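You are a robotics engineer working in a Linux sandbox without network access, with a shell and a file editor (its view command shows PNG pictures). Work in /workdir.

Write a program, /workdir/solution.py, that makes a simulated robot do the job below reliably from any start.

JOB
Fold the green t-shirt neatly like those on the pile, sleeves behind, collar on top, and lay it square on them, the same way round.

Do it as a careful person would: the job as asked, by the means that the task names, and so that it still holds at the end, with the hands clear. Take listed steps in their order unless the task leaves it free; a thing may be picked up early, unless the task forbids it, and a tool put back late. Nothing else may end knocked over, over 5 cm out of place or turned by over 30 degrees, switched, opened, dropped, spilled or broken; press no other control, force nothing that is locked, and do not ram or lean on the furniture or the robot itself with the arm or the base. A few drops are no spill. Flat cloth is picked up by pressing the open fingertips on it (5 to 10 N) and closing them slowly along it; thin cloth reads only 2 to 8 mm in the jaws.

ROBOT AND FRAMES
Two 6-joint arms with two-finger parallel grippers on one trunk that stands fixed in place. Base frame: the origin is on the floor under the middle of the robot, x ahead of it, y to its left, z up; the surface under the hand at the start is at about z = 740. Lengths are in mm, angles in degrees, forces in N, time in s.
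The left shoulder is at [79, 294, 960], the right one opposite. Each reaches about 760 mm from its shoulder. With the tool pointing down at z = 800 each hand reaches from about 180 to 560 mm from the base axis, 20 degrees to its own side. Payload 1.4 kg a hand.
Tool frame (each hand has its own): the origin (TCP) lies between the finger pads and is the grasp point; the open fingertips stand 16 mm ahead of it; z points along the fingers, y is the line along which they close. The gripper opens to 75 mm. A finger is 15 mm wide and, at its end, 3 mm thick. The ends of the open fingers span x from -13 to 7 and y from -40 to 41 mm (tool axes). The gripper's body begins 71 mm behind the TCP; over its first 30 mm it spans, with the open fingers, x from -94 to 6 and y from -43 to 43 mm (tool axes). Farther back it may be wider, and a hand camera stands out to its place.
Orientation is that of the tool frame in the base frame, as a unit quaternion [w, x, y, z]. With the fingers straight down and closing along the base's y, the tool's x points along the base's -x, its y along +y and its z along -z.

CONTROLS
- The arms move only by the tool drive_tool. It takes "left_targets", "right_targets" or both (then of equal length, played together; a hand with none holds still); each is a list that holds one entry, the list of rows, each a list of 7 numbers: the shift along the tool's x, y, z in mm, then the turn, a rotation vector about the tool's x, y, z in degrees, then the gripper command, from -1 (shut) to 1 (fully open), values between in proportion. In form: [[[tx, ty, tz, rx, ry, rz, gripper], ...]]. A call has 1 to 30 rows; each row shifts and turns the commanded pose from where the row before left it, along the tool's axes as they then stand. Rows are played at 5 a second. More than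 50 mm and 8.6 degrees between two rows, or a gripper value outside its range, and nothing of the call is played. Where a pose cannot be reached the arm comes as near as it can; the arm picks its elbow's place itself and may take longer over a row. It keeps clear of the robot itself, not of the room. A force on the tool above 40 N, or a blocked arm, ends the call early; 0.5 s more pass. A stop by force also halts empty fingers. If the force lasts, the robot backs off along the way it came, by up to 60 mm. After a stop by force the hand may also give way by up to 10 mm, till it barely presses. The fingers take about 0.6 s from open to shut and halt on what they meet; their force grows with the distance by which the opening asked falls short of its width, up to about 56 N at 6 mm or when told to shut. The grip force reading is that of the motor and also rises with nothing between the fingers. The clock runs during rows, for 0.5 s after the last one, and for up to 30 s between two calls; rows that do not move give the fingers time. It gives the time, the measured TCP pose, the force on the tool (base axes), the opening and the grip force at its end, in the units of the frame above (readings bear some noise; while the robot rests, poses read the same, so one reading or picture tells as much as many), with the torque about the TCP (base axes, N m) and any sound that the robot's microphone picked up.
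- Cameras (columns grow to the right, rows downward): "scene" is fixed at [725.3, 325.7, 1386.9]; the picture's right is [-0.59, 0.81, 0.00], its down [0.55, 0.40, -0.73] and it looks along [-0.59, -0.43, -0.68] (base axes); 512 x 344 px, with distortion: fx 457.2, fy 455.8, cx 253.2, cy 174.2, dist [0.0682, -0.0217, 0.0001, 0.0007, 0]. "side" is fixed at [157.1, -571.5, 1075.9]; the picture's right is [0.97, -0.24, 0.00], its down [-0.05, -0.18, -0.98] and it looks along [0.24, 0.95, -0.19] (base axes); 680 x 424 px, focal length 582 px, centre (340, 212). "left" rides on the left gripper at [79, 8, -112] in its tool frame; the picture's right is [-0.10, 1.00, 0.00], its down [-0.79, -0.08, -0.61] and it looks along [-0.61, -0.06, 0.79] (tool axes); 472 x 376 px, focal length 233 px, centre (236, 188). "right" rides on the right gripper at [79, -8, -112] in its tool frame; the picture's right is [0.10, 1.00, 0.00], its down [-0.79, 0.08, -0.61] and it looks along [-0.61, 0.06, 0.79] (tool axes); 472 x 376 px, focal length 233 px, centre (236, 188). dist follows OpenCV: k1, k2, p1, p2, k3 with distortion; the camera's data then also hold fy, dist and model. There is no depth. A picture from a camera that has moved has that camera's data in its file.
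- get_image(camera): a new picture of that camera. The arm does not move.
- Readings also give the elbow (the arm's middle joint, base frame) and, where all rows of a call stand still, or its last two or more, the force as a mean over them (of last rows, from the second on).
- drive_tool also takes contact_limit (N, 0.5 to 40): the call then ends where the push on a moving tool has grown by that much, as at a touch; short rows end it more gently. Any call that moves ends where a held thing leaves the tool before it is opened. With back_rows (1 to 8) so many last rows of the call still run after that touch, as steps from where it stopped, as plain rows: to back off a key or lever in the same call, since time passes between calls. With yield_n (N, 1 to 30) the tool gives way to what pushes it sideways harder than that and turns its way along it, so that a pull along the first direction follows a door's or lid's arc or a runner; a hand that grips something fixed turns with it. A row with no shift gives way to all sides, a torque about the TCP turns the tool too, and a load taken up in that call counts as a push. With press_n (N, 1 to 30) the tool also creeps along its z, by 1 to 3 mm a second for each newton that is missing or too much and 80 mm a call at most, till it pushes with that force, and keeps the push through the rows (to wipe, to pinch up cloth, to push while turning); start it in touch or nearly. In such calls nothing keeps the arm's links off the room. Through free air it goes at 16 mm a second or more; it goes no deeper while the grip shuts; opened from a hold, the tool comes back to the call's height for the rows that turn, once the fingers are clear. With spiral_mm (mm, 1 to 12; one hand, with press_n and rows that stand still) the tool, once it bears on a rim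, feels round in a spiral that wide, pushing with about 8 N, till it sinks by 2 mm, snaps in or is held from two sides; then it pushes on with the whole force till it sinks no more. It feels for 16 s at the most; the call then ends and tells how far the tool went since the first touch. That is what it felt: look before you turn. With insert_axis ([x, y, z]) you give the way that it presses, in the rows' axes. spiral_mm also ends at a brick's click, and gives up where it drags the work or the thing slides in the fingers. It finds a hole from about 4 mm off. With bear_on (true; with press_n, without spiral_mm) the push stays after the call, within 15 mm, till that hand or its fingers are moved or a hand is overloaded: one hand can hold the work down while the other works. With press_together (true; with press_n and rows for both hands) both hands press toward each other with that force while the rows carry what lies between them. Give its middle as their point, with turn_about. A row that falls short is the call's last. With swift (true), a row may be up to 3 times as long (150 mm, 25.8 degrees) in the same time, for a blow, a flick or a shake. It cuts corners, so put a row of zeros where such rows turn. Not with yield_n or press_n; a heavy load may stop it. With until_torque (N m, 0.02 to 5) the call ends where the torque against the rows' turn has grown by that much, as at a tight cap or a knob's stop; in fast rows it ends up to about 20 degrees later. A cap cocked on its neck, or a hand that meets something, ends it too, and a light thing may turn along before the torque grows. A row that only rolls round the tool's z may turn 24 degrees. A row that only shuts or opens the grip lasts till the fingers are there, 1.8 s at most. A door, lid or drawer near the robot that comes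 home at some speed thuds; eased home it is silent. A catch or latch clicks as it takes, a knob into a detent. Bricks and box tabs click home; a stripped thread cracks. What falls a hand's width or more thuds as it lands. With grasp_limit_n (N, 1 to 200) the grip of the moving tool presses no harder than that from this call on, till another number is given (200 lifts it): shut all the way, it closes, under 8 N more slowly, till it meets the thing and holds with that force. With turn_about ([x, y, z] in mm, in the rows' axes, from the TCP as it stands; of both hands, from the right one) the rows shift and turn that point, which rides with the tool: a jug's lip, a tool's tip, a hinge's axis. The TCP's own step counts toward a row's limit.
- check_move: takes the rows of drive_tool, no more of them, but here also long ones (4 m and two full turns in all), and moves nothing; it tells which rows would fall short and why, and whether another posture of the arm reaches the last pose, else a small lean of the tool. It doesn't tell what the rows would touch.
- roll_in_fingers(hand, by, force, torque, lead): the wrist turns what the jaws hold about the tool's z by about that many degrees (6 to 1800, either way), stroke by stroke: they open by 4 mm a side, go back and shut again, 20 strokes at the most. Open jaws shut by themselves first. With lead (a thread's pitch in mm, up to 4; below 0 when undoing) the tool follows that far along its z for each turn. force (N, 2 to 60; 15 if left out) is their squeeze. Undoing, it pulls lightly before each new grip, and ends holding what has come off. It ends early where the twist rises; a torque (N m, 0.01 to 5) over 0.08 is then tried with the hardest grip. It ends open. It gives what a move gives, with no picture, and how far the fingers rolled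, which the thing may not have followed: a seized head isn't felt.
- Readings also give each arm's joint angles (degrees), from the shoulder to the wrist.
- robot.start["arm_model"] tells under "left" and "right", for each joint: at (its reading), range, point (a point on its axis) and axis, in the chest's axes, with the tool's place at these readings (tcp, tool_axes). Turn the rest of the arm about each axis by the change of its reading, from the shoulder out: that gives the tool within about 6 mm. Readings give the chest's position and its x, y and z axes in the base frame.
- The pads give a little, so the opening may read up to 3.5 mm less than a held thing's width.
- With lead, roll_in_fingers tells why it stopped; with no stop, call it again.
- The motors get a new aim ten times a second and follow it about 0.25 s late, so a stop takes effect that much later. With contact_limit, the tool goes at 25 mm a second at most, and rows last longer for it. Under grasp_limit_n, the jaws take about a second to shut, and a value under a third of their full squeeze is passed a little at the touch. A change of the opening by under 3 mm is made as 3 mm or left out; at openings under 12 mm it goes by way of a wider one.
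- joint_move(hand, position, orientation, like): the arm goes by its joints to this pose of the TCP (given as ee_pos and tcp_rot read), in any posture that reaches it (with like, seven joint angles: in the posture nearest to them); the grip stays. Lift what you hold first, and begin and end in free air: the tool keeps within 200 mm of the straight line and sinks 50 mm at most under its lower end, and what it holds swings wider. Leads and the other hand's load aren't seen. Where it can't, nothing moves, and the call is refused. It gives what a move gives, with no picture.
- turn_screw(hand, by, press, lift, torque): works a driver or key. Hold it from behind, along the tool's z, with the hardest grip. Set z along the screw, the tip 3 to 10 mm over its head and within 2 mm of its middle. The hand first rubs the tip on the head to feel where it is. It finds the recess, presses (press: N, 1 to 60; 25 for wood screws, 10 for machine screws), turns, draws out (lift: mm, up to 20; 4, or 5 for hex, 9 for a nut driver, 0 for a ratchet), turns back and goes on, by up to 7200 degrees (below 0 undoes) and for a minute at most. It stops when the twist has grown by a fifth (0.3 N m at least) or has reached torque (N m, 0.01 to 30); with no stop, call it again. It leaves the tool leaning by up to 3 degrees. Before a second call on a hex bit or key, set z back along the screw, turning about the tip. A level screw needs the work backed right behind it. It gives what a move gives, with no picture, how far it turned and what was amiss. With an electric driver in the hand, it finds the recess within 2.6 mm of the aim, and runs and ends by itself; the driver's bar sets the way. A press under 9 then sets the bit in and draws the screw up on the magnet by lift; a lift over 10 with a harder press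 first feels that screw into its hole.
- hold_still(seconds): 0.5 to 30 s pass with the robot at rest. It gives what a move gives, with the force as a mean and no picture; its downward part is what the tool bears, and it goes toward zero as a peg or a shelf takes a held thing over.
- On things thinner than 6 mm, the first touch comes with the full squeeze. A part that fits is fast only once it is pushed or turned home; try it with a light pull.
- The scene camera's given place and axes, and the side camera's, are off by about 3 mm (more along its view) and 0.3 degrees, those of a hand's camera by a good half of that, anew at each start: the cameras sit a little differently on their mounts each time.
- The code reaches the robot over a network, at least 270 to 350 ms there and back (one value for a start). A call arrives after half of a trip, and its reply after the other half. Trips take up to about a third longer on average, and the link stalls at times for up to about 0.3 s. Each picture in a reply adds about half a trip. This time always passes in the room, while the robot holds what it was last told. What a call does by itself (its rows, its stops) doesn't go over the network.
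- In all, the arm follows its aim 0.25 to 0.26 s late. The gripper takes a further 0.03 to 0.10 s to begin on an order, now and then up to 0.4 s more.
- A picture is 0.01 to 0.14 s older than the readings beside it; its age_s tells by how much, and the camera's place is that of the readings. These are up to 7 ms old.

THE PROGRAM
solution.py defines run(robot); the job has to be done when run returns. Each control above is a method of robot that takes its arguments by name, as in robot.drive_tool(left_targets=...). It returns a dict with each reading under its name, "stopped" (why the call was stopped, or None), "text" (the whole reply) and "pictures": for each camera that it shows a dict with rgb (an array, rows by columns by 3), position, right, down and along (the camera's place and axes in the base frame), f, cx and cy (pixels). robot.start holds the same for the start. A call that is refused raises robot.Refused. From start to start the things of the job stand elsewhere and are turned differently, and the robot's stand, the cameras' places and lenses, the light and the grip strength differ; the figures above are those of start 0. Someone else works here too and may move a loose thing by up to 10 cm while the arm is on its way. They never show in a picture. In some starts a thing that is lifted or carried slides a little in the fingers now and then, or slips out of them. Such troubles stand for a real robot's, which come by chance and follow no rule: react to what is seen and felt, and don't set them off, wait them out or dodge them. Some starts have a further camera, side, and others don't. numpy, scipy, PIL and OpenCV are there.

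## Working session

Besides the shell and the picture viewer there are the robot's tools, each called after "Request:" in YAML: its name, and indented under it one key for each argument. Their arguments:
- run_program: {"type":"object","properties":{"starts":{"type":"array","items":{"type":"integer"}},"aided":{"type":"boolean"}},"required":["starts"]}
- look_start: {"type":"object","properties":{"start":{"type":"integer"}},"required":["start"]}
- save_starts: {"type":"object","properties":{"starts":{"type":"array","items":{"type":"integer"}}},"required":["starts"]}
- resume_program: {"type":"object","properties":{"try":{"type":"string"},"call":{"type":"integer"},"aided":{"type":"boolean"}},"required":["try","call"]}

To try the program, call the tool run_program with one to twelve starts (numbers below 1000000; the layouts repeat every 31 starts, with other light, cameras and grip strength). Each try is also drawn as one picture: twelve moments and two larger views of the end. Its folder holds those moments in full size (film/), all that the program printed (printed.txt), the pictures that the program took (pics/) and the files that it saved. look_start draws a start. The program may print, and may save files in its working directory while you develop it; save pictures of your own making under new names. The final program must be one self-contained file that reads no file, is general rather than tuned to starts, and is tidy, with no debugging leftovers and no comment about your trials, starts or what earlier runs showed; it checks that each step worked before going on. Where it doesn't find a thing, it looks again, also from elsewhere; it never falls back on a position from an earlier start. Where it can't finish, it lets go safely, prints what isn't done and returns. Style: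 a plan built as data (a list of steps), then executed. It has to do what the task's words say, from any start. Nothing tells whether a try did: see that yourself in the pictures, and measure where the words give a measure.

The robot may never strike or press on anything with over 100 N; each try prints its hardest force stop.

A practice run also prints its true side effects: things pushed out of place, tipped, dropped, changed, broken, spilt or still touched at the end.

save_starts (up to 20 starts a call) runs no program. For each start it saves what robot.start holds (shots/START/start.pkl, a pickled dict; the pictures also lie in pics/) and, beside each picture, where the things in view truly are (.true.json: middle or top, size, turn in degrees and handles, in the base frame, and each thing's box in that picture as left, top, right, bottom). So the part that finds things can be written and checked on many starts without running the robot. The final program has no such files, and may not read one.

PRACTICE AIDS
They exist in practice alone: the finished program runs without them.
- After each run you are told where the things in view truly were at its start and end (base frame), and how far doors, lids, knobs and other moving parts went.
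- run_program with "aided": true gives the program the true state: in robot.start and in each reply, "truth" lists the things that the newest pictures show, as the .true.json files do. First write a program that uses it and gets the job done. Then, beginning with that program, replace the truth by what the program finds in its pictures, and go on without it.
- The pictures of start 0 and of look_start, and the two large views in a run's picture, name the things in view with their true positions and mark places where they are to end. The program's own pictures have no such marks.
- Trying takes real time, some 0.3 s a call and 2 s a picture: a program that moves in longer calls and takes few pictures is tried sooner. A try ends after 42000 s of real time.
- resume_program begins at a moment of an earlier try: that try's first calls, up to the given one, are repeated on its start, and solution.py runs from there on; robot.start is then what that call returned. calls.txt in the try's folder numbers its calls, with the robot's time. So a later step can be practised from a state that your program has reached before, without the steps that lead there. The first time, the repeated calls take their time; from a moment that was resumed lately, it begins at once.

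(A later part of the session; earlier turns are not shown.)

```bash
cd /workdir && cat src/a_kin.py src/c_eyes.py
```

```text
import copy

import cv2
import numpy as np
from scipy import ndimage as ndi
from scipy.spatial import cKDTree
from scipy.spatial.transform import Rotation as Rot

# ---------------------------------------------------------------- the robot's geometry

HANDS = ("left", "right")
SIGN = {"left": 1.0, "right": -1.0}
OTHER = {"left": "right", "right": "left"}
LOW = np.array([-148., -88., 2., -88., 2., -118.])
HIGH = np.array([173., 118., 175., 88., 178., 118.])
WRIST_TO_TCP = np.array([44., 0., 166.3])
TIP = 16.                        # the fingertips stand this far ahead of the TCP
TABLE_Z = 740.
STAND = (170., 800., 430.)       # the robot's own stand: front, underside, half width
UP = np.array([0., 0., 1.])


class Trouble(Exception):
    """A step has gone wrong; the text says how."""


class Again(Trouble):
    """Nothing is spoilt, but the step has to start over from a new look."""


def unit(v):
    v = np.asarray(v, float)
    return v / max(np.linalg.norm(v), 1e-9)


def excess(value):
    return np.clip(value, 0, None)


def heading(v):
    return float(np.degrees(np.arctan2(v[1], v[0])))


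def compass(deg):
    return np.array([np.cos(np.radians(deg)), np.sin(np.radians(deg))])


def spin(deg):
    c, s = compass(deg)
    return np.array([[c, -s], [s, c]])


def wrap(deg, period=360.):
    return (deg + period / 2) % period - period / 2


def quat(q):
    return Rot.from_quat([q[1], q[2], q[3], q[0]]).as_matrix()


def turn(axis, deg):
    x, y, z = unit(axis)
    K = np.array([[0, -z, y], [z, 0, -x], [-y, x, 0]])
    a = np.radians(deg)
    return np.eye(3) + np.sin(a) * K + (1 - np.cos(a)) * K @ K


def rotvec(R):
    return Rot.from_matrix(R).as_rotvec(degrees=True)


def tool(yaw=0., lean=0., toward=None):
    """Fingers down, turned by yaw about the vertical, then with the tips leant toward a heading."""
    c, s = compass(yaw if toward is None else toward)
    return turn([s, -c, 0], lean) @ turn(UP, yaw) @ np.diag([-1., 1., -1.])


def shoulder(hand):
    return np.array([60., 300. * SIGN[hand], 960.])


def fk(hand, q):
    s = SIGN[hand]
    a2, a3, a4 = np.radians(np.cumsum(q[1:4]))
    r = 20 + 264 * np.sin(a2) + 245 * np.sin(a3) - 60 * np.cos(a3) + 74 * np.sin(a4)
    h = 264 * np.cos(a2) + 245 * np.cos(a3) + 60 * np.sin(a3) + 74 * np.cos(a4)
    Z = turn(UP, -s * q[0])
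    R = Z @ turn([0, 1, 0], np.degrees(a4)) @ turn([1, 0, 0], -s * (q[4] - 90)) @ turn(UP, -s * q[5])
    return shoulder(hand) + Z @ [r, 0, h] + R @ WRIST_TO_TCP, R


def ik(hand, p, R):
    """The joint angles for a TCP pose (or many sets of axes), and the mm of stretch that the arm has to spare."""
    s = SIGN[hand]
    w = np.asarray(p, float) - R @ WRIST_TO_TCP - shoulder(hand)
    az = np.arctan2(w[..., 1], w[..., 0])
    c, n = np.cos(az)[..., None], np.sin(az)[..., None]
    rad, lat, up = c * R[..., 0, :] + n * R[..., 1, :], c * R[..., 1, :] - n * R[..., 0, :], R[..., 2, :]
    a4 = (np.arctan2(rad[..., 2], up[..., 2]) + np.pi / 2) % (2 * np.pi) - np.pi / 2
    x0 = np.cos(a4)[..., None] * rad - np.sin(a4)[..., None] * up
    q5 = np.pi / 2 + s * np.arcsin(np.clip(lat[..., 2], -1, 1))
    q6 = -s * np.arctan2(-x0[..., 1], x0[..., 0])
    r, h = np.hypot(w[..., 0], w[..., 1]) - 20 - 74 * np.sin(a4), w[..., 2] - 74 * np.cos(a4)
    d, l1, l2 = np.hypot(r, h), 264., np.hypot(245., 60.)
    e = np.arccos(np.clip((d * d - l1 * l1 - l2 * l2) / (2 * l1 * l2), -1, 1))
    q2 = np.arctan2(r, h) - np.arctan2(l2 * np.sin(e), l1 + l2 * np.cos(e))
    q3 = e + np.arctan2(60., 245.)
    return np.degrees(np.stack([-s * az, q2, q3, a4 - q2 - q3, q5, q6], -1)), l1 + l2 - d


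def sag(hand, q):
    """What gravity adds to the joint readings: the shoulder gives, and the wrist's play is taken up."""
    a2, a3, a4 = np.radians(np.cumsum(q[1:4]))
    out = (264 * np.sin(a2) * 2.7 + (245 * np.sin(a3) - 60 * np.cos(a3)) * 2.1) / 1000
    side = -np.sin(np.radians(q[4] - 90)) * np.cos(a4)
    return np.array([0, .42 * out, 0, .25 * np.tanh(6 * np.sin(a4)), -.33 * np.tanh(5 * side), 0])


def skeleton(hand, p, R):
    """Points along the arm, from the shoulder to the TCP, for a pose or for many sets of axes."""
    q = ik(hand, p, R)[0]
    a2, a3, a4 = np.moveaxis(np.radians(np.cumsum(q[..., 1:4], -1)), -1, 0)
    out = 20 + np.cumsum([0 * a2, 264 * np.sin(a2), -60 * np.cos(a3), 245 * np.sin(a3), 74 * np.sin(a4)], 0)
    up = np.cumsum([0 * a2, 264 * np.cos(a2), 60 * np.sin(a3), 245 * np.cos(a3), 74 * np.cos(a4)], 0)
    c, s = compass(-SIGN[hand] * q[..., 0])
    joints = np.array([*shoulder(hand) + np.stack([c * out, s * out, up], -1), p + R @ [-44, 0, -80], p + 0 * R[..., 0]])
    return np.moveaxis(np.concatenate(np.linspace(joints[:-1], joints[1:], 6)), 0, -2)


def clearance(hand, p, R, other):
    """How near the arm comes to the other arm's skeleton."""
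    return cKDTree(other).query(skeleton(hand, p, R))[0].min(-1)


def reach(hand, xy):
    return float(np.linalg.norm(np.asarray(xy, float)[:2] - shoulder(hand)[:2]))


# ---------------------------------------------------------------- pictures

# Outline of the open left gripper in its own camera, as slopes of the rays; the right one is its mirror image.
OWN_FINGERS = (np.array([(172, 160), (178, 178), (177, 300), (238, 298), (240, 270), (308, 265), (297, 150),
                         (322, 175), (395, 225), (432, 275), (385, 340), (385, 400), (115, 400), (115, 335),
                         (66, 275), (110, 230), (152, 192)]) - [236., 188.]) / 233.4


class View:
    """One picture, with its camera's data and its colours measured against the table's wood."""

    def __init__(self, name, pic, wood):
        self.name, self.rgb = name, np.asarray(pic["rgb"])[..., :3]
        self.f = np.array([pic["f"], pic.get("fy", pic["f"])], float)
        self.centre = np.array([pic["cx"], pic["cy"]], float) - .5
        self.dist = np.asarray(pic.get("dist", np.zeros(5)), float)
        u, _, vt = np.linalg.svd(np.array([pic["right"], pic["down"], pic["along"]], float).T)
        self.told = self.pose = (np.array(pic["position"], float), u @ vt)
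        a, b, light = self.chroma()
        woody = (a > .1) & (b < -.2) & (light > 50)
        if name not in wood and woody.sum() > 3000:
            wood[name] = (float(np.median(a[woody])), float(np.median(b[woody])))
        self.wood = wood.get(name, (.25, -.35))

    def chroma(self):
        im = cv2.GaussianBlur(self.rgb.astype(np.float32), (0, 0), .7) + 4
        return np.log(im[..., 0] / im[..., 1]), np.log(im[..., 2] / im[..., 1]), im[..., 1]

    def unblocked(self):
        m = np.zeros(self.rgb.shape[:2], np.uint8)
        if self.name in HANDS:
            cv2.fillPoly(m, [np.int32(OWN_FINGERS * [SIGN[self.name], 1] * self.f + self.centre)], 1)
            m = cv2.dilate(m, np.ones((15, 15), np.uint8))
        return m == 0

    def classes(self):
        """Masks of wood, green cloth and yellow print."""
        a, b, light = self.chroma()
        a, b, free = a - self.wood[0], b - self.wood[1], self.unblocked()
        yellow = (b < -.22) & (a > -.22) & (light > 40) & free
        wood = (a > -.17) & (b - .7 * a < .2) & (light > 20) & ~yellow & free
        green = (a <= -.17) & (b + 1.1 * a < -.1) & (b < .24) & (light > 14) & ~yellow & free
        return wood, green, yellow

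    def rays(self, uv):
        """Unit rays in the camera's frame."""
        if len(uv) == 0:
            return np.zeros((0, 3))
        K = np.array([[self.f[0], 0, self.centre[0]], [0, self.f[1], self.centre[1]], [0, 0, 1]])
        xy = cv2.undistortPoints(np.asarray(uv, float).reshape(-1, 1, 2), K, self.dist)[:, 0]
        d = np.c_[xy, np.ones(len(xy))]
        return d / np.linalg.norm(d, axis=1, keepdims=True)

    def project(self, points):
        d = (points - self.pose[0].astype(points.dtype)) @ self.pose[1].astype(points.dtype)
        z = np.maximum(d[..., 2], 1)
        x, y = d[..., 0] / z, d[..., 1] / z
        r = np.minimum(x * x + y * y, 1.5)
        k1, k2, p1, p2, k3 = map(float, self.dist)
        x, y = x * k + 2 * p1 * x * y + p2 * (r + 2 * x * x), y * k + p1 * (r + 2 * y * y) + 2 * p2 * x * y
        uv = np.stack([x * float(self.f[0]) + float(self.centre[0]), y * float(self.f[1]) + float(self.centre[1])], -1)
        uv[(d[..., 2] < 20) | (r >= 1.5) & bool(self.dist.any())] = -99
        return uv

    def table_edges(self):
        """Rays to points on the rim of the wood, and to points one pixel outside them."""
        wood, green, yellow = self.classes()
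        wood = cv2.morphologyEx(np.uint8(wood), cv2.MORPH_OPEN, np.ones((5, 5), np.uint8))
        n, label, stats, _ = cv2.connectedComponentsWithStats(wood)
        wood = np.isin(label, [i for i in range(1, n) if stats[i, 4] > 1500])
        green = cv2.morphologyEx(np.uint8(green), cv2.MORPH_OPEN, np.ones((4, 4), np.uint8))
        bad = cv2.dilate(green | np.uint8(~self.unblocked()), np.ones((9, 9), np.uint8)) > 0
        bad[:5] = bad[-5:] = bad[:, :5] = bad[:, -5:] = True
        P, N = [np.zeros((0, 2))], [np.zeros((0, 2))]
        for c in cv2.findContours(np.uint8(wood), cv2.RETR_EXTERNAL, cv2.CHAIN_APPROX_NONE)[0]:
            c = c[:, 0]
            ahead, behind = np.roll(c, -6, 0), np.roll(c, 6, 0)
            span = np.linalg.norm(ahead - behind, axis=1)
            k = (np.linalg.norm(ahead + behind - 2 * c, axis=1) < 2.5) & (span > 8) & ~bad[c[:, 1], c[:, 0]]
            k &= np.arange(len(c)) % 6 == 0
            P.append(c[k])
            N.append((ahead - behind)[k][:, ::-1] * [-1, 1] / span[k, None])
        P, N, steps = np.vstack(P), np.vstack(N), np.arange(-4, 4.01, .25)
        im = cv2.GaussianBlur(self.rgb.astype(np.float32), (0, 0), .7)
        warm = im[..., 0] - im[..., 2] * np.exp(self.wood[0] - self.wood[1] - .46)
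        across = P[:, None] + N[:, None] * steps[:, None]
        profile = sum(ndi.map_coordinates(warm, (across + N[:, None, ::-1] * [j, -j]).T[::-1], order=1).T
                      for j in (-2, 0, 2))
        fall = np.clip(-np.gradient(profile, axis=1), 0, None)
        fall = np.clip(fall - .5 * fall.max(1, keepdims=True, initial=0), 0, None) + 1e-9
        P = P + N * ((fall * steps).sum(1) / fall.sum(1))[:, None]
        return self.rays(P), self.rays(P + N)


class Rig:
    """The hidden errors of arms and cameras, found by fitting the table's four edges in many pictures."""

    # near, far, right and left edge and turn of the table; per arm six joints and the camera's mount; scene camera
    PRIOR = np.r_[np.zeros(5), np.tile([0, -.1, 0, 0, 0, 0, 0, 0, 0, 0, 0, 0], 2), np.zeros(6)]
    SPREAD = np.r_[99, 99, 99, 99, .3, np.tile([.25, .5, .6, 2, 2, 4, 1, 1, 1, .12, .12, .12], 2), 2, 2, 2, .2, .2, .2]

    def __init__(self, start):
        self.x, self.wood, self.mount = self.PRIOR.copy(), {}, {}
        for h in HANDS:
            c, A = View(h, start["pictures"][h], self.wood).told
            R = quat(start[h + "_tcp_rot"])
            self.mount[h] = (R.T @ (c - start[h + "_ee_pos"]), R.T @ A)

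    @property
    def table(self):
        return self.x[:4]

    def offsets(self, hand):
        return self.x[5:11] if hand == "left" else self.x[17:23]

    def true_joints(self, hand, q):
        return q + self.offsets(hand) + sag(hand, q)

    def read_joints(self, hand, q):
        q = q - self.offsets(hand)
        return q - sag(hand, q)

    def view(self, name, pic):
        v = View(name, pic, self.wood)
        if name in HANDS:
            R = v.told[1] @ self.mount[name][1].T
            q = ik(name, v.told[0] - R @ self.mount[name][0], R)[0]
            v.joints = q + sag(name, q)
        v.own = {"left": np.r_[5:17], "right": np.r_[17:29]}.get(name, np.r_[29:35])
        v.pose = self.camera(v, self.x[v.own])
        return v

    def camera(self, v, z):
        if v.name not in HANDS:
            return v.told[0] + z[:3], turn(z[3:], np.linalg.norm(z[3:])) @ v.told[1]
        p, R = fk(v.name, v.joints + z[:6])
        place, axes = self.mount[v.name]
        return p + R @ (place + z[6:9]), R @ turn(z[9:], np.linalg.norm(z[9:])) @ axes

    @staticmethod
    def outside(pose, rays, table):
        """By what angle each ray passes outside each of the table's four edges."""
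        Z = turn(UP, table[4])
        at = np.array([[table[0] - 500, 0, 0], [table[1] - 500, 0, 0], [0, table[2], 0], [0, table[3], 0]]) @ Z.T
        along = np.array([Z[:, 1], -Z[:, 1], -Z[:, 0], Z[:, 0]])
        n = np.cross(along, at + [500, 0, TABLE_Z] - pose[0])
        return rays @ pose[1].T @ (n / np.linalg.norm(n, axis=1, keepdims=True)).T

    @staticmethod
    def on_table(pose, rays):
        d = rays @ pose[1].T
        return pose[0][:2] + d[:, :2] * ((TABLE_Z - pose[0][2]) / np.minimum(d[:, 2], -1e-3))[:, None]

    def fit(self, views):
        """Returns the share of rim points that the fit explains."""
        seen = [(v, *v.table_edges()) for v in views]
        seen = [s for s in seen if len(s[1]) > 5]
        if len(seen) < 6:
            return 0.
        at = np.vstack([self.on_table(v.told, d) for v, d, _ in seen])
        out = np.vstack([self.on_table(v.told, e) for v, _, e in seen]) - at
        out /= np.linalg.norm(out, axis=1, keepdims=True) + 1e-9
        x = self.PRIOR.copy()
        for k, (axis, sign) in enumerate(((0, -1), (0, 1), (1, -1), (1, 1))):
            beyond = ((at - [500, 0])[:, axis] * sign > 200) & (np.abs(at).max(1) < 1200)
            side = at[(out[:, axis] * sign > .8) & beyond, axis]
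            if len(side) < 10:
                return 0.
            x[k] = side[np.argmax((np.abs(side[:, None] - side) < 30).sum(1))]
        prior = x.copy()
        for scale in (30, 20, 15, 10, 7, 5, 3, 2, 1.5, 1, 1, .7, .7, .7):
            H, g, misses = np.diag(self.SPREAD ** -2.), (x - prior) / self.SPREAD ** 2, []
            for v, d, e in seen:
                used = np.r_[0:5, v.own]
                z = x[used]
                pose = self.camera(v, z[5:])
                r = v.f[0] * self.outside(pose, d, z)
                facing = v.f[0] * self.outside(pose, e, z) - r
                miss = np.abs(r) + 1e3 * (facing < .5 * np.abs(facing).max())
                spot = self.on_table(pose, d)
                passing = spot + (pose[0][:2] - spot) * (STAND[1] - TABLE_Z) / (pose[0][2] - TABLE_Z)
                hidden = (passing[:, 0] < STAND[0] + 8) & (np.abs(passing[:, 1]) < STAND[2] + 20)
                rows, edge = np.arange(len(d)), miss.argmin(1)
                miss, r = miss[rows, edge], r[rows, edge]
                w = (1 + (miss / scale) ** 2) ** -2 / max(scale, 1) ** 2 * np.where(hidden, .01, 1)
                J = np.array([v.f[0] * self.outside(self.camera(v, z[5:] + dz[5:]), d, z + dz)[rows, edge] - r
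                              for dz in np.eye(len(z)) * 1e-3]).T * 1e3
                H[np.ix_(used, used)] += J.T @ (J * w[:, None])
                g[used] += J.T @ (w * r)
                misses.append(miss[~hidden])
            x -= np.linalg.solve(H, g)
        self.x = x
        for v in views:
            v.pose = self.camera(v, x[v.own])
        return float(np.mean(np.concatenate(misses) < 1.))


class TopView:
    """Several pictures laid together on a level plane; rows run toward the robot, columns to its right."""

    CELL, X0, Y0, SHAPE = 2., 960., 760., (430, 830)

    def __init__(self, views, table, z=TABLE_Z + 3):
        rows, cols = np.indices(self.SHAPE, dtype=np.float32)
        grid = np.stack([self.X0 - self.CELL * rows, self.Y0 - self.CELL * cols, np.full_like(rows, z)], -1)
        X, Y = grid[..., 0], grid[..., 1]
        self.table = (X > table[0] - 10) & (X < table[1]) & (Y > table[2] - 30) & (Y < table[3] + 10)
        votes = np.zeros(self.SHAPE + (3,), np.float32)
        for v in views:
            inner = cv2.distanceTransform(np.pad(np.uint8(v.unblocked()), 1), cv2.DIST_L2, 3)[1:-1, 1:-1]
            layers = np.dstack([*v.classes(), np.minimum(inner / 10, 1)]).astype(np.float32)
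            layers = cv2.remap(layers, v.project(grid), None, cv2.INTER_LINEAR)
            ray = grid - np.float32(v.pose[0])
            far = np.linalg.norm(ray, axis=-1)
            weight = layers[..., 3] * (np.abs(ray[..., 2]) / far) ** 6 * (2.2 * v.f[0] / far) ** 2
            votes += np.float32(weight[..., None] * layers[..., :3])
        wood, cloth = votes[..., 0], votes[..., 1] + votes[..., 2]
        self.seen = wood + cloth > .02
        mask = np.uint8((cloth > 1.3 * wood) & (cloth > .01) & self.table)
        mask = cv2.morphologyEx(mask, cv2.MORPH_CLOSE, disc(3))
        self.cloth = cv2.morphologyEx(np.uint8(ndi.binary_fill_holes(mask)), cv2.MORPH_OPEN, disc(2)) > 0
        self.print = (votes[..., 2] > .4 * (wood + cloth)) & ndi.binary_erosion(self.cloth, iterations=3)

    def covers(self, eye, height):
        """What the cloth may hide if it stands this high, seen by an eye at a place and a height over the plane."""
        maps = [cv2.getRotationMatrix2D(tuple(self.cell(eye[:2])), 0, eye[2] / max(eye[2] - dz, 30))
                for dz in np.linspace(0, height, 5)]
        return np.any([cv2.warpAffine(np.uint8(self.cloth), M, self.SHAPE[::-1]) for M in maps], axis=0)

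    @classmethod
    def cell(cls, xy):
        """Column and row of points."""
        xy = np.asarray(xy, float)
        return np.stack([cls.Y0 - xy[..., 1], cls.X0 - xy[..., 0]], -1) / cls.CELL

    @classmethod
    def place(cls, cells):
        cells = np.asarray(cells, float)
        return np.stack([cls.X0 - cls.CELL * cells[..., 1], cls.Y0 - cls.CELL * cells[..., 0]], -1)


def disc(radius):
    return cv2.getStructuringElement(cv2.MORPH_ELLIPSE, (2 * radius + 1, 2 * radius + 1))
```

```bash
cd /workdir && cat src/d_arms.py src/e_cloth.py
```

```text
# ---------------------------------------------------------------- moving

# Outer points of the gripper's body and camera (tool axes), and the leans that a carrying hand may take.
BODY = np.array([(100, 0, -112), (85, 0, -90), (-94, 50, -71), (-94, -50, -71), (6, 50, -71), (6, -50, -71),
                 (-44, 70, -110), (-44, -70, -110), (-90, 0, -200), (0, 0, -240)], float)
LEANS = np.array([(a, b, 0) for a in np.arange(-96, 97, 8.) for b in np.arange(-96, 97, 8.) if np.hypot(a, b) < 97])
LEANING = Rot.from_rotvec(LEANS, degrees=True).as_matrix()
GIVES = np.array([0, 12, -12, 25, -25, 45, -45, 80, -80])       # by which its yaw may give way
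ARMS_APART = 156.           # the least distance between the two arms' middle lines


def slack(hand, p, R):
    """How comfortably the arm takes this pose, clear of table and stand; below zero it cannot."""
    q, spare = ik(hand, p, R)
    wrist = np.asarray(p, float) - R @ WRIST_TO_TCP - shoulder(hand)
    body = np.asarray(p, float)[..., None, :] + BODY @ np.swapaxes(R, -1, -2)
    over_stand = np.maximum(body[..., 0] - STAND[0], body[..., 2] - STAND[1] - 55)
    room = np.minimum(body[..., 2] - TABLE_Z, over_stand).min(-1) - 10
    return np.min([spare / 2, (q - LOW).min(-1), (HIGH - q).min(-1), 110 - np.abs(q[..., 0]), room / 2,
                   np.hypot(wrist[..., 0], wrist[..., 1]) / 4 - 20], axis=0)


def crowding(distance):
    """The cost of the arms coming this near to each other."""
    return 2 * excess(ARMS_APART + 6 - distance) + .8 * excess(ARMS_APART + 26 - distance)


def steer(hand, R, points, yaws, others=None, slant=0., arms=None):
    """Tool axes along a path of the fingertips, as upright and as steady as reach allows. Where the other hand carries too,
    the cloth's line between them keeps the direction in the fingers that it had when pinched at this slant.
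    arms: the other arm's skeleton at each point, to keep clear of."""
    last, cost, trail = R[None], np.zeros(1), []
    for k, (p, yaw) in enumerate(zip(points, yaws)):
        tools = np.concatenate([LEANING @ tool(yaw + give) for give in GIVES])
        own = (np.add.outer(.8 * np.abs(GIVES), np.linalg.norm(LEANS, axis=1) / 3).ravel()
               + 4 * excess(6 - slack(hand, p - TIP * tools[..., 2], tools)) ** 2)
        if others is not None:
            line, span = unit(others[k] - p), np.linalg.norm(others[k] - p)
            askew = np.degrees(np.arccos(np.clip(tools @ (line @ tool(yaw, slant)) @ line, -1, 1)))
            own += askew * 150 / span + 3 * excess(tools @ [-44, 0, -80 - TIP] @ line - (span - ARMS_APART) / 2)
        best = np.argsort(own)[:700]
        tools, own = tools[best], own[best]
        if arms is not None:
            own = own + crowding(clearance(hand, p - TIP * tools[..., 2], tools, arms[k]))
        swing = np.degrees(np.arccos(np.clip((tools.reshape(-1, 9) @ last.reshape(-1, 9).T - 1) / 2, -1, 1)))
        total = cost + swing ** 2 / 8
        trail.append((tools, total.argmin(1)))
        last, cost = tools, total.min(1) + own
    k, axes = int(cost.argmin()), []
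    for tools, before in trail[::-1]:
        axes.append(tools[k])
        k = before[k]
    return axes[::-1]


def yaw_of(R):
    """The tool's turn about the vertical, its lean taken out."""
    upright = turn(np.cross(R[:, 2], -UP), np.degrees(np.arccos(np.clip(-R[2, 2], -1, 1)))) @ R
    return heading(-upright[:, 0])


def blend(a, b, share):
    """The pose part of the way from a to b."""
    r = rotvec(a[1].T @ b[1])
    return a[0] + share * (b[0] - a[0]), a[1] @ turn(r, share * np.linalg.norm(r))


class Arms:
    """Drives both arms in true base coordinates, through the rig's calibration."""

    def __init__(self, robot, rig):
        self.robot, self.rig, self.reply = robot, rig, robot.start
        self.sent = {h: self.read(h) for h in HANDS}
        self.grip = {h: 1. for h in HANDS}
        self.slant = {h: 0. for h in HANDS}

    def read(self, hand):
        return np.array(self.reply[hand + "_ee_pos"], float), quat(self.reply[hand + "_tcp_rot"])

    def true(self, hand, pose):
        return fk(hand, self.rig.true_joints(hand, ik(hand, *pose)[0]))

    def at(self, hand):
        return self.true(hand, self.read(hand))

    def aim(self, hand):
        return self.true(hand, self.sent[hand])

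    def gap(self, hand):
        return float(self.reply[hand + "_finger_gap"])

    def force(self, hand):
        return np.array(self.reply[hand + "_ft_force"], float)

    def command(self, hand, p, R):
        q = self.rig.read_joints(hand, ik(hand, p, R)[0])
        return fk(hand, np.clip(q, LOW + [1, 1, 16, 1, 1, 1], HIGH - 1))

    def play(self, paths, **options):
        """paths: for each hand a list of (commanded place, axes, grip), one a row. False if it ended early."""
        count = max(len(path) for path in paths.values())
        for first in range(0, count, 30):
            rows = {}
            for h, path in paths.items():
                rows[h + "_targets"] = [[]]
                for p, R, g in (path + [path[-1]] * (count - len(path)))[first:first + 30]:
                    p0, R0 = self.sent[h]
                    rows[h + "_targets"][0].append([float(v) for v in (*R0.T @ (p - p0), *rotvec(R0.T @ R), g)])
                    self.sent[h], self.grip[h] = (p, R), g
            self.reply = self.robot.drive_tool(**rows, **options)
            if self.reply["stopped"] or "out of reach" in self.reply["text"]:
                self.sent.update({h: self.read(h) for h in paths})
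                return False
        return True

    @staticmethod
    def cut(starts, between, step, angle):
        """Cuts a move into as few rows as keep every hand within a row's limits."""
        def size(a, b):
            return max(max(np.linalg.norm(b[h][0] - a[h][0]) / step,
                           np.linalg.norm(rotvec(a[h][1].T @ b[h][1])) / angle) for h in starts)

        shares = np.linspace(0, 1, 9)
        fine = [starts] + [{h: between(h, t) for h in starts} for t in shares[1:]]
        length = np.cumsum([0] + [size(a, b) + 1e-6 for a, b in zip(fine, fine[1:])])
        rows, last = [], starts
        for t in np.interp(np.linspace(0, length[-1], int(1.02 * length[-1]) + 2)[1:], length, shares):
            row = {h: between(h, t) for h in starts}
            parts = int(size(last, row) / 1.03) + 1
            rows += [{h: (*blend(last[h], row[h], (i + 1) / parts), row[h][2]) for h in starts} for i in range(parts)]
            last = row
        return {h: [row[h] for row in rows] for h in starts}

    def route(self, ways, step):
        """ways: for each hand equally many waypoints (true place, axes, grip or None)."""
        paths = {h: [] for h in ways}
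        last = {h: (*self.aim(h), self.grip[h]) for h in ways}
        for k in range(len(next(iter(ways.values())))):
            goal = {h: (np.asarray(w[k][0], float), w[k][1], last[h][2] if w[k][2] is None else w[k][2])
                    for h, w in ways.items()}

            def between(h, t):
                return (*self.command(h, *blend(last[h], goal[h], t)), goal[h][2])

            starts = {h: paths[h][-1] if paths[h] else self.sent[h] for h in ways}
            for h, rows in self.cut(starts, between, step, 8.2).items():
                paths[h] += rows
            last = goal
        return paths

    def move(self, ways, step=45.):
        return self.play(self.route(ways, step))

    def carry(self, tracks, step=45., grip=None, avoid=None):
        """tracks: for each hand equally many places (x, y, z) of the fingertips, each with a new yaw as a fourth
        number if it turns. A hand that goes alone keeps clear of the other arm, as it stands or as given."""
        marks = {}
        for h, track in tracks.items():
            p, R = self.aim(h)
            out = heading(p - shoulder(h))
            marks[h] = [np.r_[p + TIP * R[:, 2], out + wrap(yaw_of(R) - out)]]
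            for w in track:
                marks[h].append(np.r_[w, marks[h][-1][3]][:4])
        legs = np.max([np.linalg.norm(np.diff(m, axis=0) * [1, 1, 1, step / 8], axis=1) for m in marks.values()], 0)
        counts = np.ceil(legs / (2 * step) + 1e-6).astype(int)
        fine = {h: np.vstack([np.linspace(a, b, n + 1)[1:] for a, b, n in zip(m, m[1:], counts)])
                for h, m in marks.items()}
        ways = {}
        for h in list(fine) if len(fine) == 1 else ["left", "right", "left"]:
            f, o = fine[h], OTHER[h]
            if o in fine:
                others, arms = fine[o][:, :3], [skeleton(o, p, R) for p, R, _ in ways[o]] if o in ways else None
            else:
                others, arms = None, [skeleton(o, *self.aim(o)) if avoid is None else avoid] * len(f)
            axes = steer(h, self.aim(h)[1], f[:, :3], f[:, 3], others, self.slant[h], arms)
            ways[h] = [(w[:3] - TIP * R[:, 2], R, grip) for w, R in zip(f, axes)]
        return self.move(ways, step * 1.05)

    def posture(self, goals, grip=1.):
        """Goes by the joints to the given readings."""
        now = {h: ik(h, *self.sent[h])[0] for h in goals}
        rows = self.cut({h: self.sent[h] for h in goals},
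                        lambda h, t: (*fk(h, now[h] + t * (np.array(goals[h]) - now[h])), grip), 80., 18.)
        return self.play(rows, swift=True)

    def look(self, camera):
        return self.rig.view(camera, self.robot.get_image(camera=camera)["pictures"][camera])


# ---------------------------------------------------------------- finding the shirts

# A flat t-shirt, from the middle of its lettering: to the side seams, the hem and the collar's peaks.
SEAM, HEM, PEAK = 240., 412., 266.


class Frame:
    """A place and a heading on the table; its own coordinates run ahead and to the left."""

    def __init__(self, origin, deg):
        self.origin, self.heading = np.array(origin, float), float(deg)

    def at(self, ahead, left=0.):
        return self.origin + spin(self.heading) @ [ahead, left]

    def local(self, points):
        return (points - self.origin) @ spin(self.heading)

    def box(self, length, width):
        return np.array([self.at(a * length / 2, b * width / 2) for a, b in ((1, 1), (1, -1), (-1, -1), (-1, 1))])


def outside_box(points, frame, length, width):
    """How far points lie outside an oblong; below zero they lie within it."""
    over = np.abs(frame.local(points)) - [length / 2, width / 2]
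    return np.linalg.norm(excess(over), axis=-1) + np.minimum(over.max(-1), 0)


class Blob:
    """A patch of cloth in a top view."""

    def __init__(self, mask):
        self.mask = mask
        self.points = TopView.place(np.argwhere(mask)[:, ::-1])
        self.area = len(self.points) * TopView.CELL ** 2
        self.middle = self.points.mean(0)
        rim = max(cv2.findContours(np.uint8(mask), cv2.RETR_EXTERNAL, cv2.CHAIN_APPROX_NONE)[0], key=len)
        self.rim = TopView.place(rim[:, 0])
        self.field = (ndi.distance_transform_edt(~mask) - ndi.distance_transform_edt(mask) + mask - .5) * TopView.CELL

    def outside(self, points):
        """How far points lie outside the cloth; below zero they lie on it."""
        cells = TopView.cell(points)
        return ndi.map_coordinates(self.field, [cells[..., 1], cells[..., 0]], order=1, mode="nearest")

    def extreme(self, deg, near=None, within=1e9):
        """The rim's farthest point toward a heading, if asked only among those near a place."""
        rim = self.rim if near is None else self.rim[np.linalg.norm(self.rim - near, axis=1) < within]
        if len(rim) == 0:
            raise Again("the cloth is not where it was expected")
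        far = rim @ compass(deg)
        return rim[far > far.max() - 1.5].mean(0)

    def long_axis(self):
        return heading(np.linalg.eigh(np.cov(self.points.T))[1][:, 1])


def patches(mask):
    """The patches of a mask that are large enough to be a shirt, the largest first."""
    label, count = ndi.label(mask)
    sizes = np.bincount(label.ravel(), minlength=count + 1)[1:] * TopView.CELL ** 2
    return [Blob(label == i + 1) for i in np.argsort(-sizes) if sizes[i] > 15000]


def footprint(corners):
    return cv2.fillPoly(np.zeros(TopView.SHAPE, np.uint8), [np.int32(np.round(TopView.cell(corners)))], 1) > 0


class Heap:
    """A dropped shirt: it tapers to a tip, and at its broad end a shoulder and a corner of the hem show."""

    def __init__(self, blob):
        def breadth(deg):
            ahead = blob.points @ compass(deg)
            return np.sum(ahead > ahead.max() - 110)

        pointed = min((blob.long_axis(), blob.long_axis() + 180), key=breadth)
        self.rim, self.tip = blob.rim, blob.extreme(pointed)
        self.axis = heading(blob.middle - self.tip)
        self.shoulder_out, self.hem_out = self.axis - 52, self.axis + 70
        self.shoulder = blob.extreme(self.shoulder_out, blob.middle + 190 * compass(self.axis - 25), 110)
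        self.hem = blob.extreme(self.hem_out, blob.middle + 145 * compass(self.axis + 58), 45)


def read_lettering(view, sign, z):
    """The line of white letters under the yellow sign on a shirt's chest, as a frame that heads for the collar;
    None if the picture does not show all of it."""
    near = sign + np.stack(np.mgrid[-140:140, -140:140], -1)
    uv = view.project(np.float32(np.dstack([near, np.full(near.shape[:2], z)])))
    seen = cv2.remap(np.uint8(view.unblocked()), uv, None, cv2.INTER_NEAREST) > 0
    blue = cv2.remap(np.float32(view.rgb[..., 2]), uv, None, cv2.INTER_LINEAR, borderMode=cv2.BORDER_REPLICATE) + 4
    ink = near[seen & (blue > 1.45 * cv2.morphologyEx(blue, cv2.MORPH_OPEN, disc(15)))]
    if len(ink) < 600:
        return None
    line = max((Frame(sign - below * compass(deg), deg) for deg in range(0, 360, 6) for below in (44, 54, 64)),
               key=lambda frame: np.sum(outside_box(ink[::5], frame, 24, 190) < 0))
    for _ in range(3):
        letters = ink[outside_box(ink, line, 36, 210) < 0]
        if len(letters) < 600:
            return None
        upward = heading(np.linalg.eigh(np.cov(letters.T))[1][:, 0])
        ends = np.percentile(line.local(letters), [1, 99], axis=0)
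        line = Frame(line.at(*ends.mean(0)), line.heading + wrap(upward - line.heading, 180))
    whole = seen[outside_box(near, line, 30, 190) < 0].all() and 140 < np.ptp(ends[:, 1]) < 195
    return line if whole else None


class Shirt(Frame):
    """A shirt that lies face up, whole or folded, measured from the middle of its lettering."""

    def __init__(self, blob, readings):
        upward = np.median([compass(line.heading) for line in readings], axis=0)
        super().__init__(np.median([line.origin for line in readings], axis=0), heading(upward))
        self.blob = blob

    def room(self, ahead, left, deg):
        """How far the cloth goes on from a point of the shirt, toward a heading against the collar's."""
        steps = np.arange(600.)
        beyond = self.blob.outside(self.at(ahead, left) + steps[:, None] * compass(self.heading + deg)) > 0
        return float(steps[beyond.argmax()])


class Oblong(Frame):
    """A folded shirt, or a pile of them: its middle, the heading of its collar, and its measures."""

    def __init__(self, blob, collar):
        super().__init__(blob.middle, collar)
        for band in (30, 10, 5):
            rim = self.local(blob.rim)
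            back, front = rim[:, 0].min(), rim[:, 0].max()
            flank = rim[(rim[:, 0] > back + 45) & (rim[:, 0] < front - 65)]
            self.sides = [self.line(flank[flank[:, 1] * sign > 0], band) for sign in (1, -1)]
            slope, offset = np.mean(self.sides, axis=0)
            rear = rim[(np.abs(rim[:, 1] - offset) < 90) & (rim[:, 0] < 0)]
            back = np.median(rear[:, 0]) if len(rear) else back
            self.origin, self.heading = self.at((back + front) / 2, offset), self.heading + np.degrees(np.arctan(slope))
        self.rim = rim = self.local(blob.rim)
        self.peaks = np.array([self.foremost(*sorted((30 * sign, 120 * sign))) for sign in (1, -1)])
        self.length = float(self.peaks[:, 0].mean() + (front - back) / 2)
        self.back, self.width = float(back - front) / 2, float(self.sides[0][1] - self.sides[1][1])
        self.neck = float(self.peaks[:, 1].mean())
        self.dip = float(self.peaks[:, 0].mean() - self.foremost(self.neck - 12, self.neck + 12)[0])
        self.fill = blob.area / (self.length * self.width)

    @staticmethod
    def line(points, band):
        if len(points) < 20:
            raise Again("the folded shirt has no straight sides")
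        fit = np.polyfit(*points.T, 1)
        for _ in range(4):
            fit = np.polyfit(*points.T, 1, w=1 / np.hypot(1, (np.polyval(fit, points[:, 0]) - points[:, 1]) / band))
        return fit

    def foremost(self, right, left):
        rim = self.rim[(self.rim[:, 1] > right) & (self.rim[:, 1] < left)]
        if len(rim) == 0:
            raise Again("the folded shirt shows no collar")
        return rim[rim[:, 0] > rim[:, 0].max() - 1.5].mean(0)

    def placed(self, spot):
        """The same thing, expected at another spot."""
        other = copy.copy(self)
        other.origin, other.heading = spot.origin, spot.heading
        return other

    def outline(self, margin=0.):
        return self.box(self.length + 2 * margin, self.width + 2 * margin)

    def still_in(self, cloth):
        """Whether it lies where it lay, though other cloth may now touch it."""
        around = footprint(self.outline(30)) & ~footprint(self.outline(10))
        return cloth[footprint(self.outline(-10))].mean() > .96 and cloth[around].mean() < .3


def find_pile(cloth, last=None):
    """The neatest oblong in a mask, or the one nearest to where it last was; cloth that touches it is cut away."""
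    found = []
    for core in patches(cv2.morphologyEx(np.uint8(cloth), cv2.MORPH_OPEN, disc(35)) > 0):
        (col, row), (a, b), deg = cv2.minAreaRect(np.float32(TopView.cell(core.rim)))
        frame = Frame(TopView.place((col, row)), -90 - deg + (90 if b > a else 0))
        if core.area > .85 * a * b * TopView.CELL ** 2:
            box = frame.box(max(a, b) * TopView.CELL + 50, min(a, b) * TopView.CELL + 14)
            blob = patches(cloth & footprint(box))[0]
            found.append(max((Oblong(blob, wrap(frame.heading + flip)) for flip in (0, 180)),
                             key=lambda o: -abs(wrap(o.heading - last.heading)) if last else o.dip - abs(o.heading) / 9))
    found = [o for o in found if not last or np.linalg.norm(o.origin - last.origin) < 220]
    if not found:
        raise Again("the pile is not in sight")
    return max(found, key=lambda o: -np.linalg.norm(o.origin - last.origin) if last else o.fill)
```

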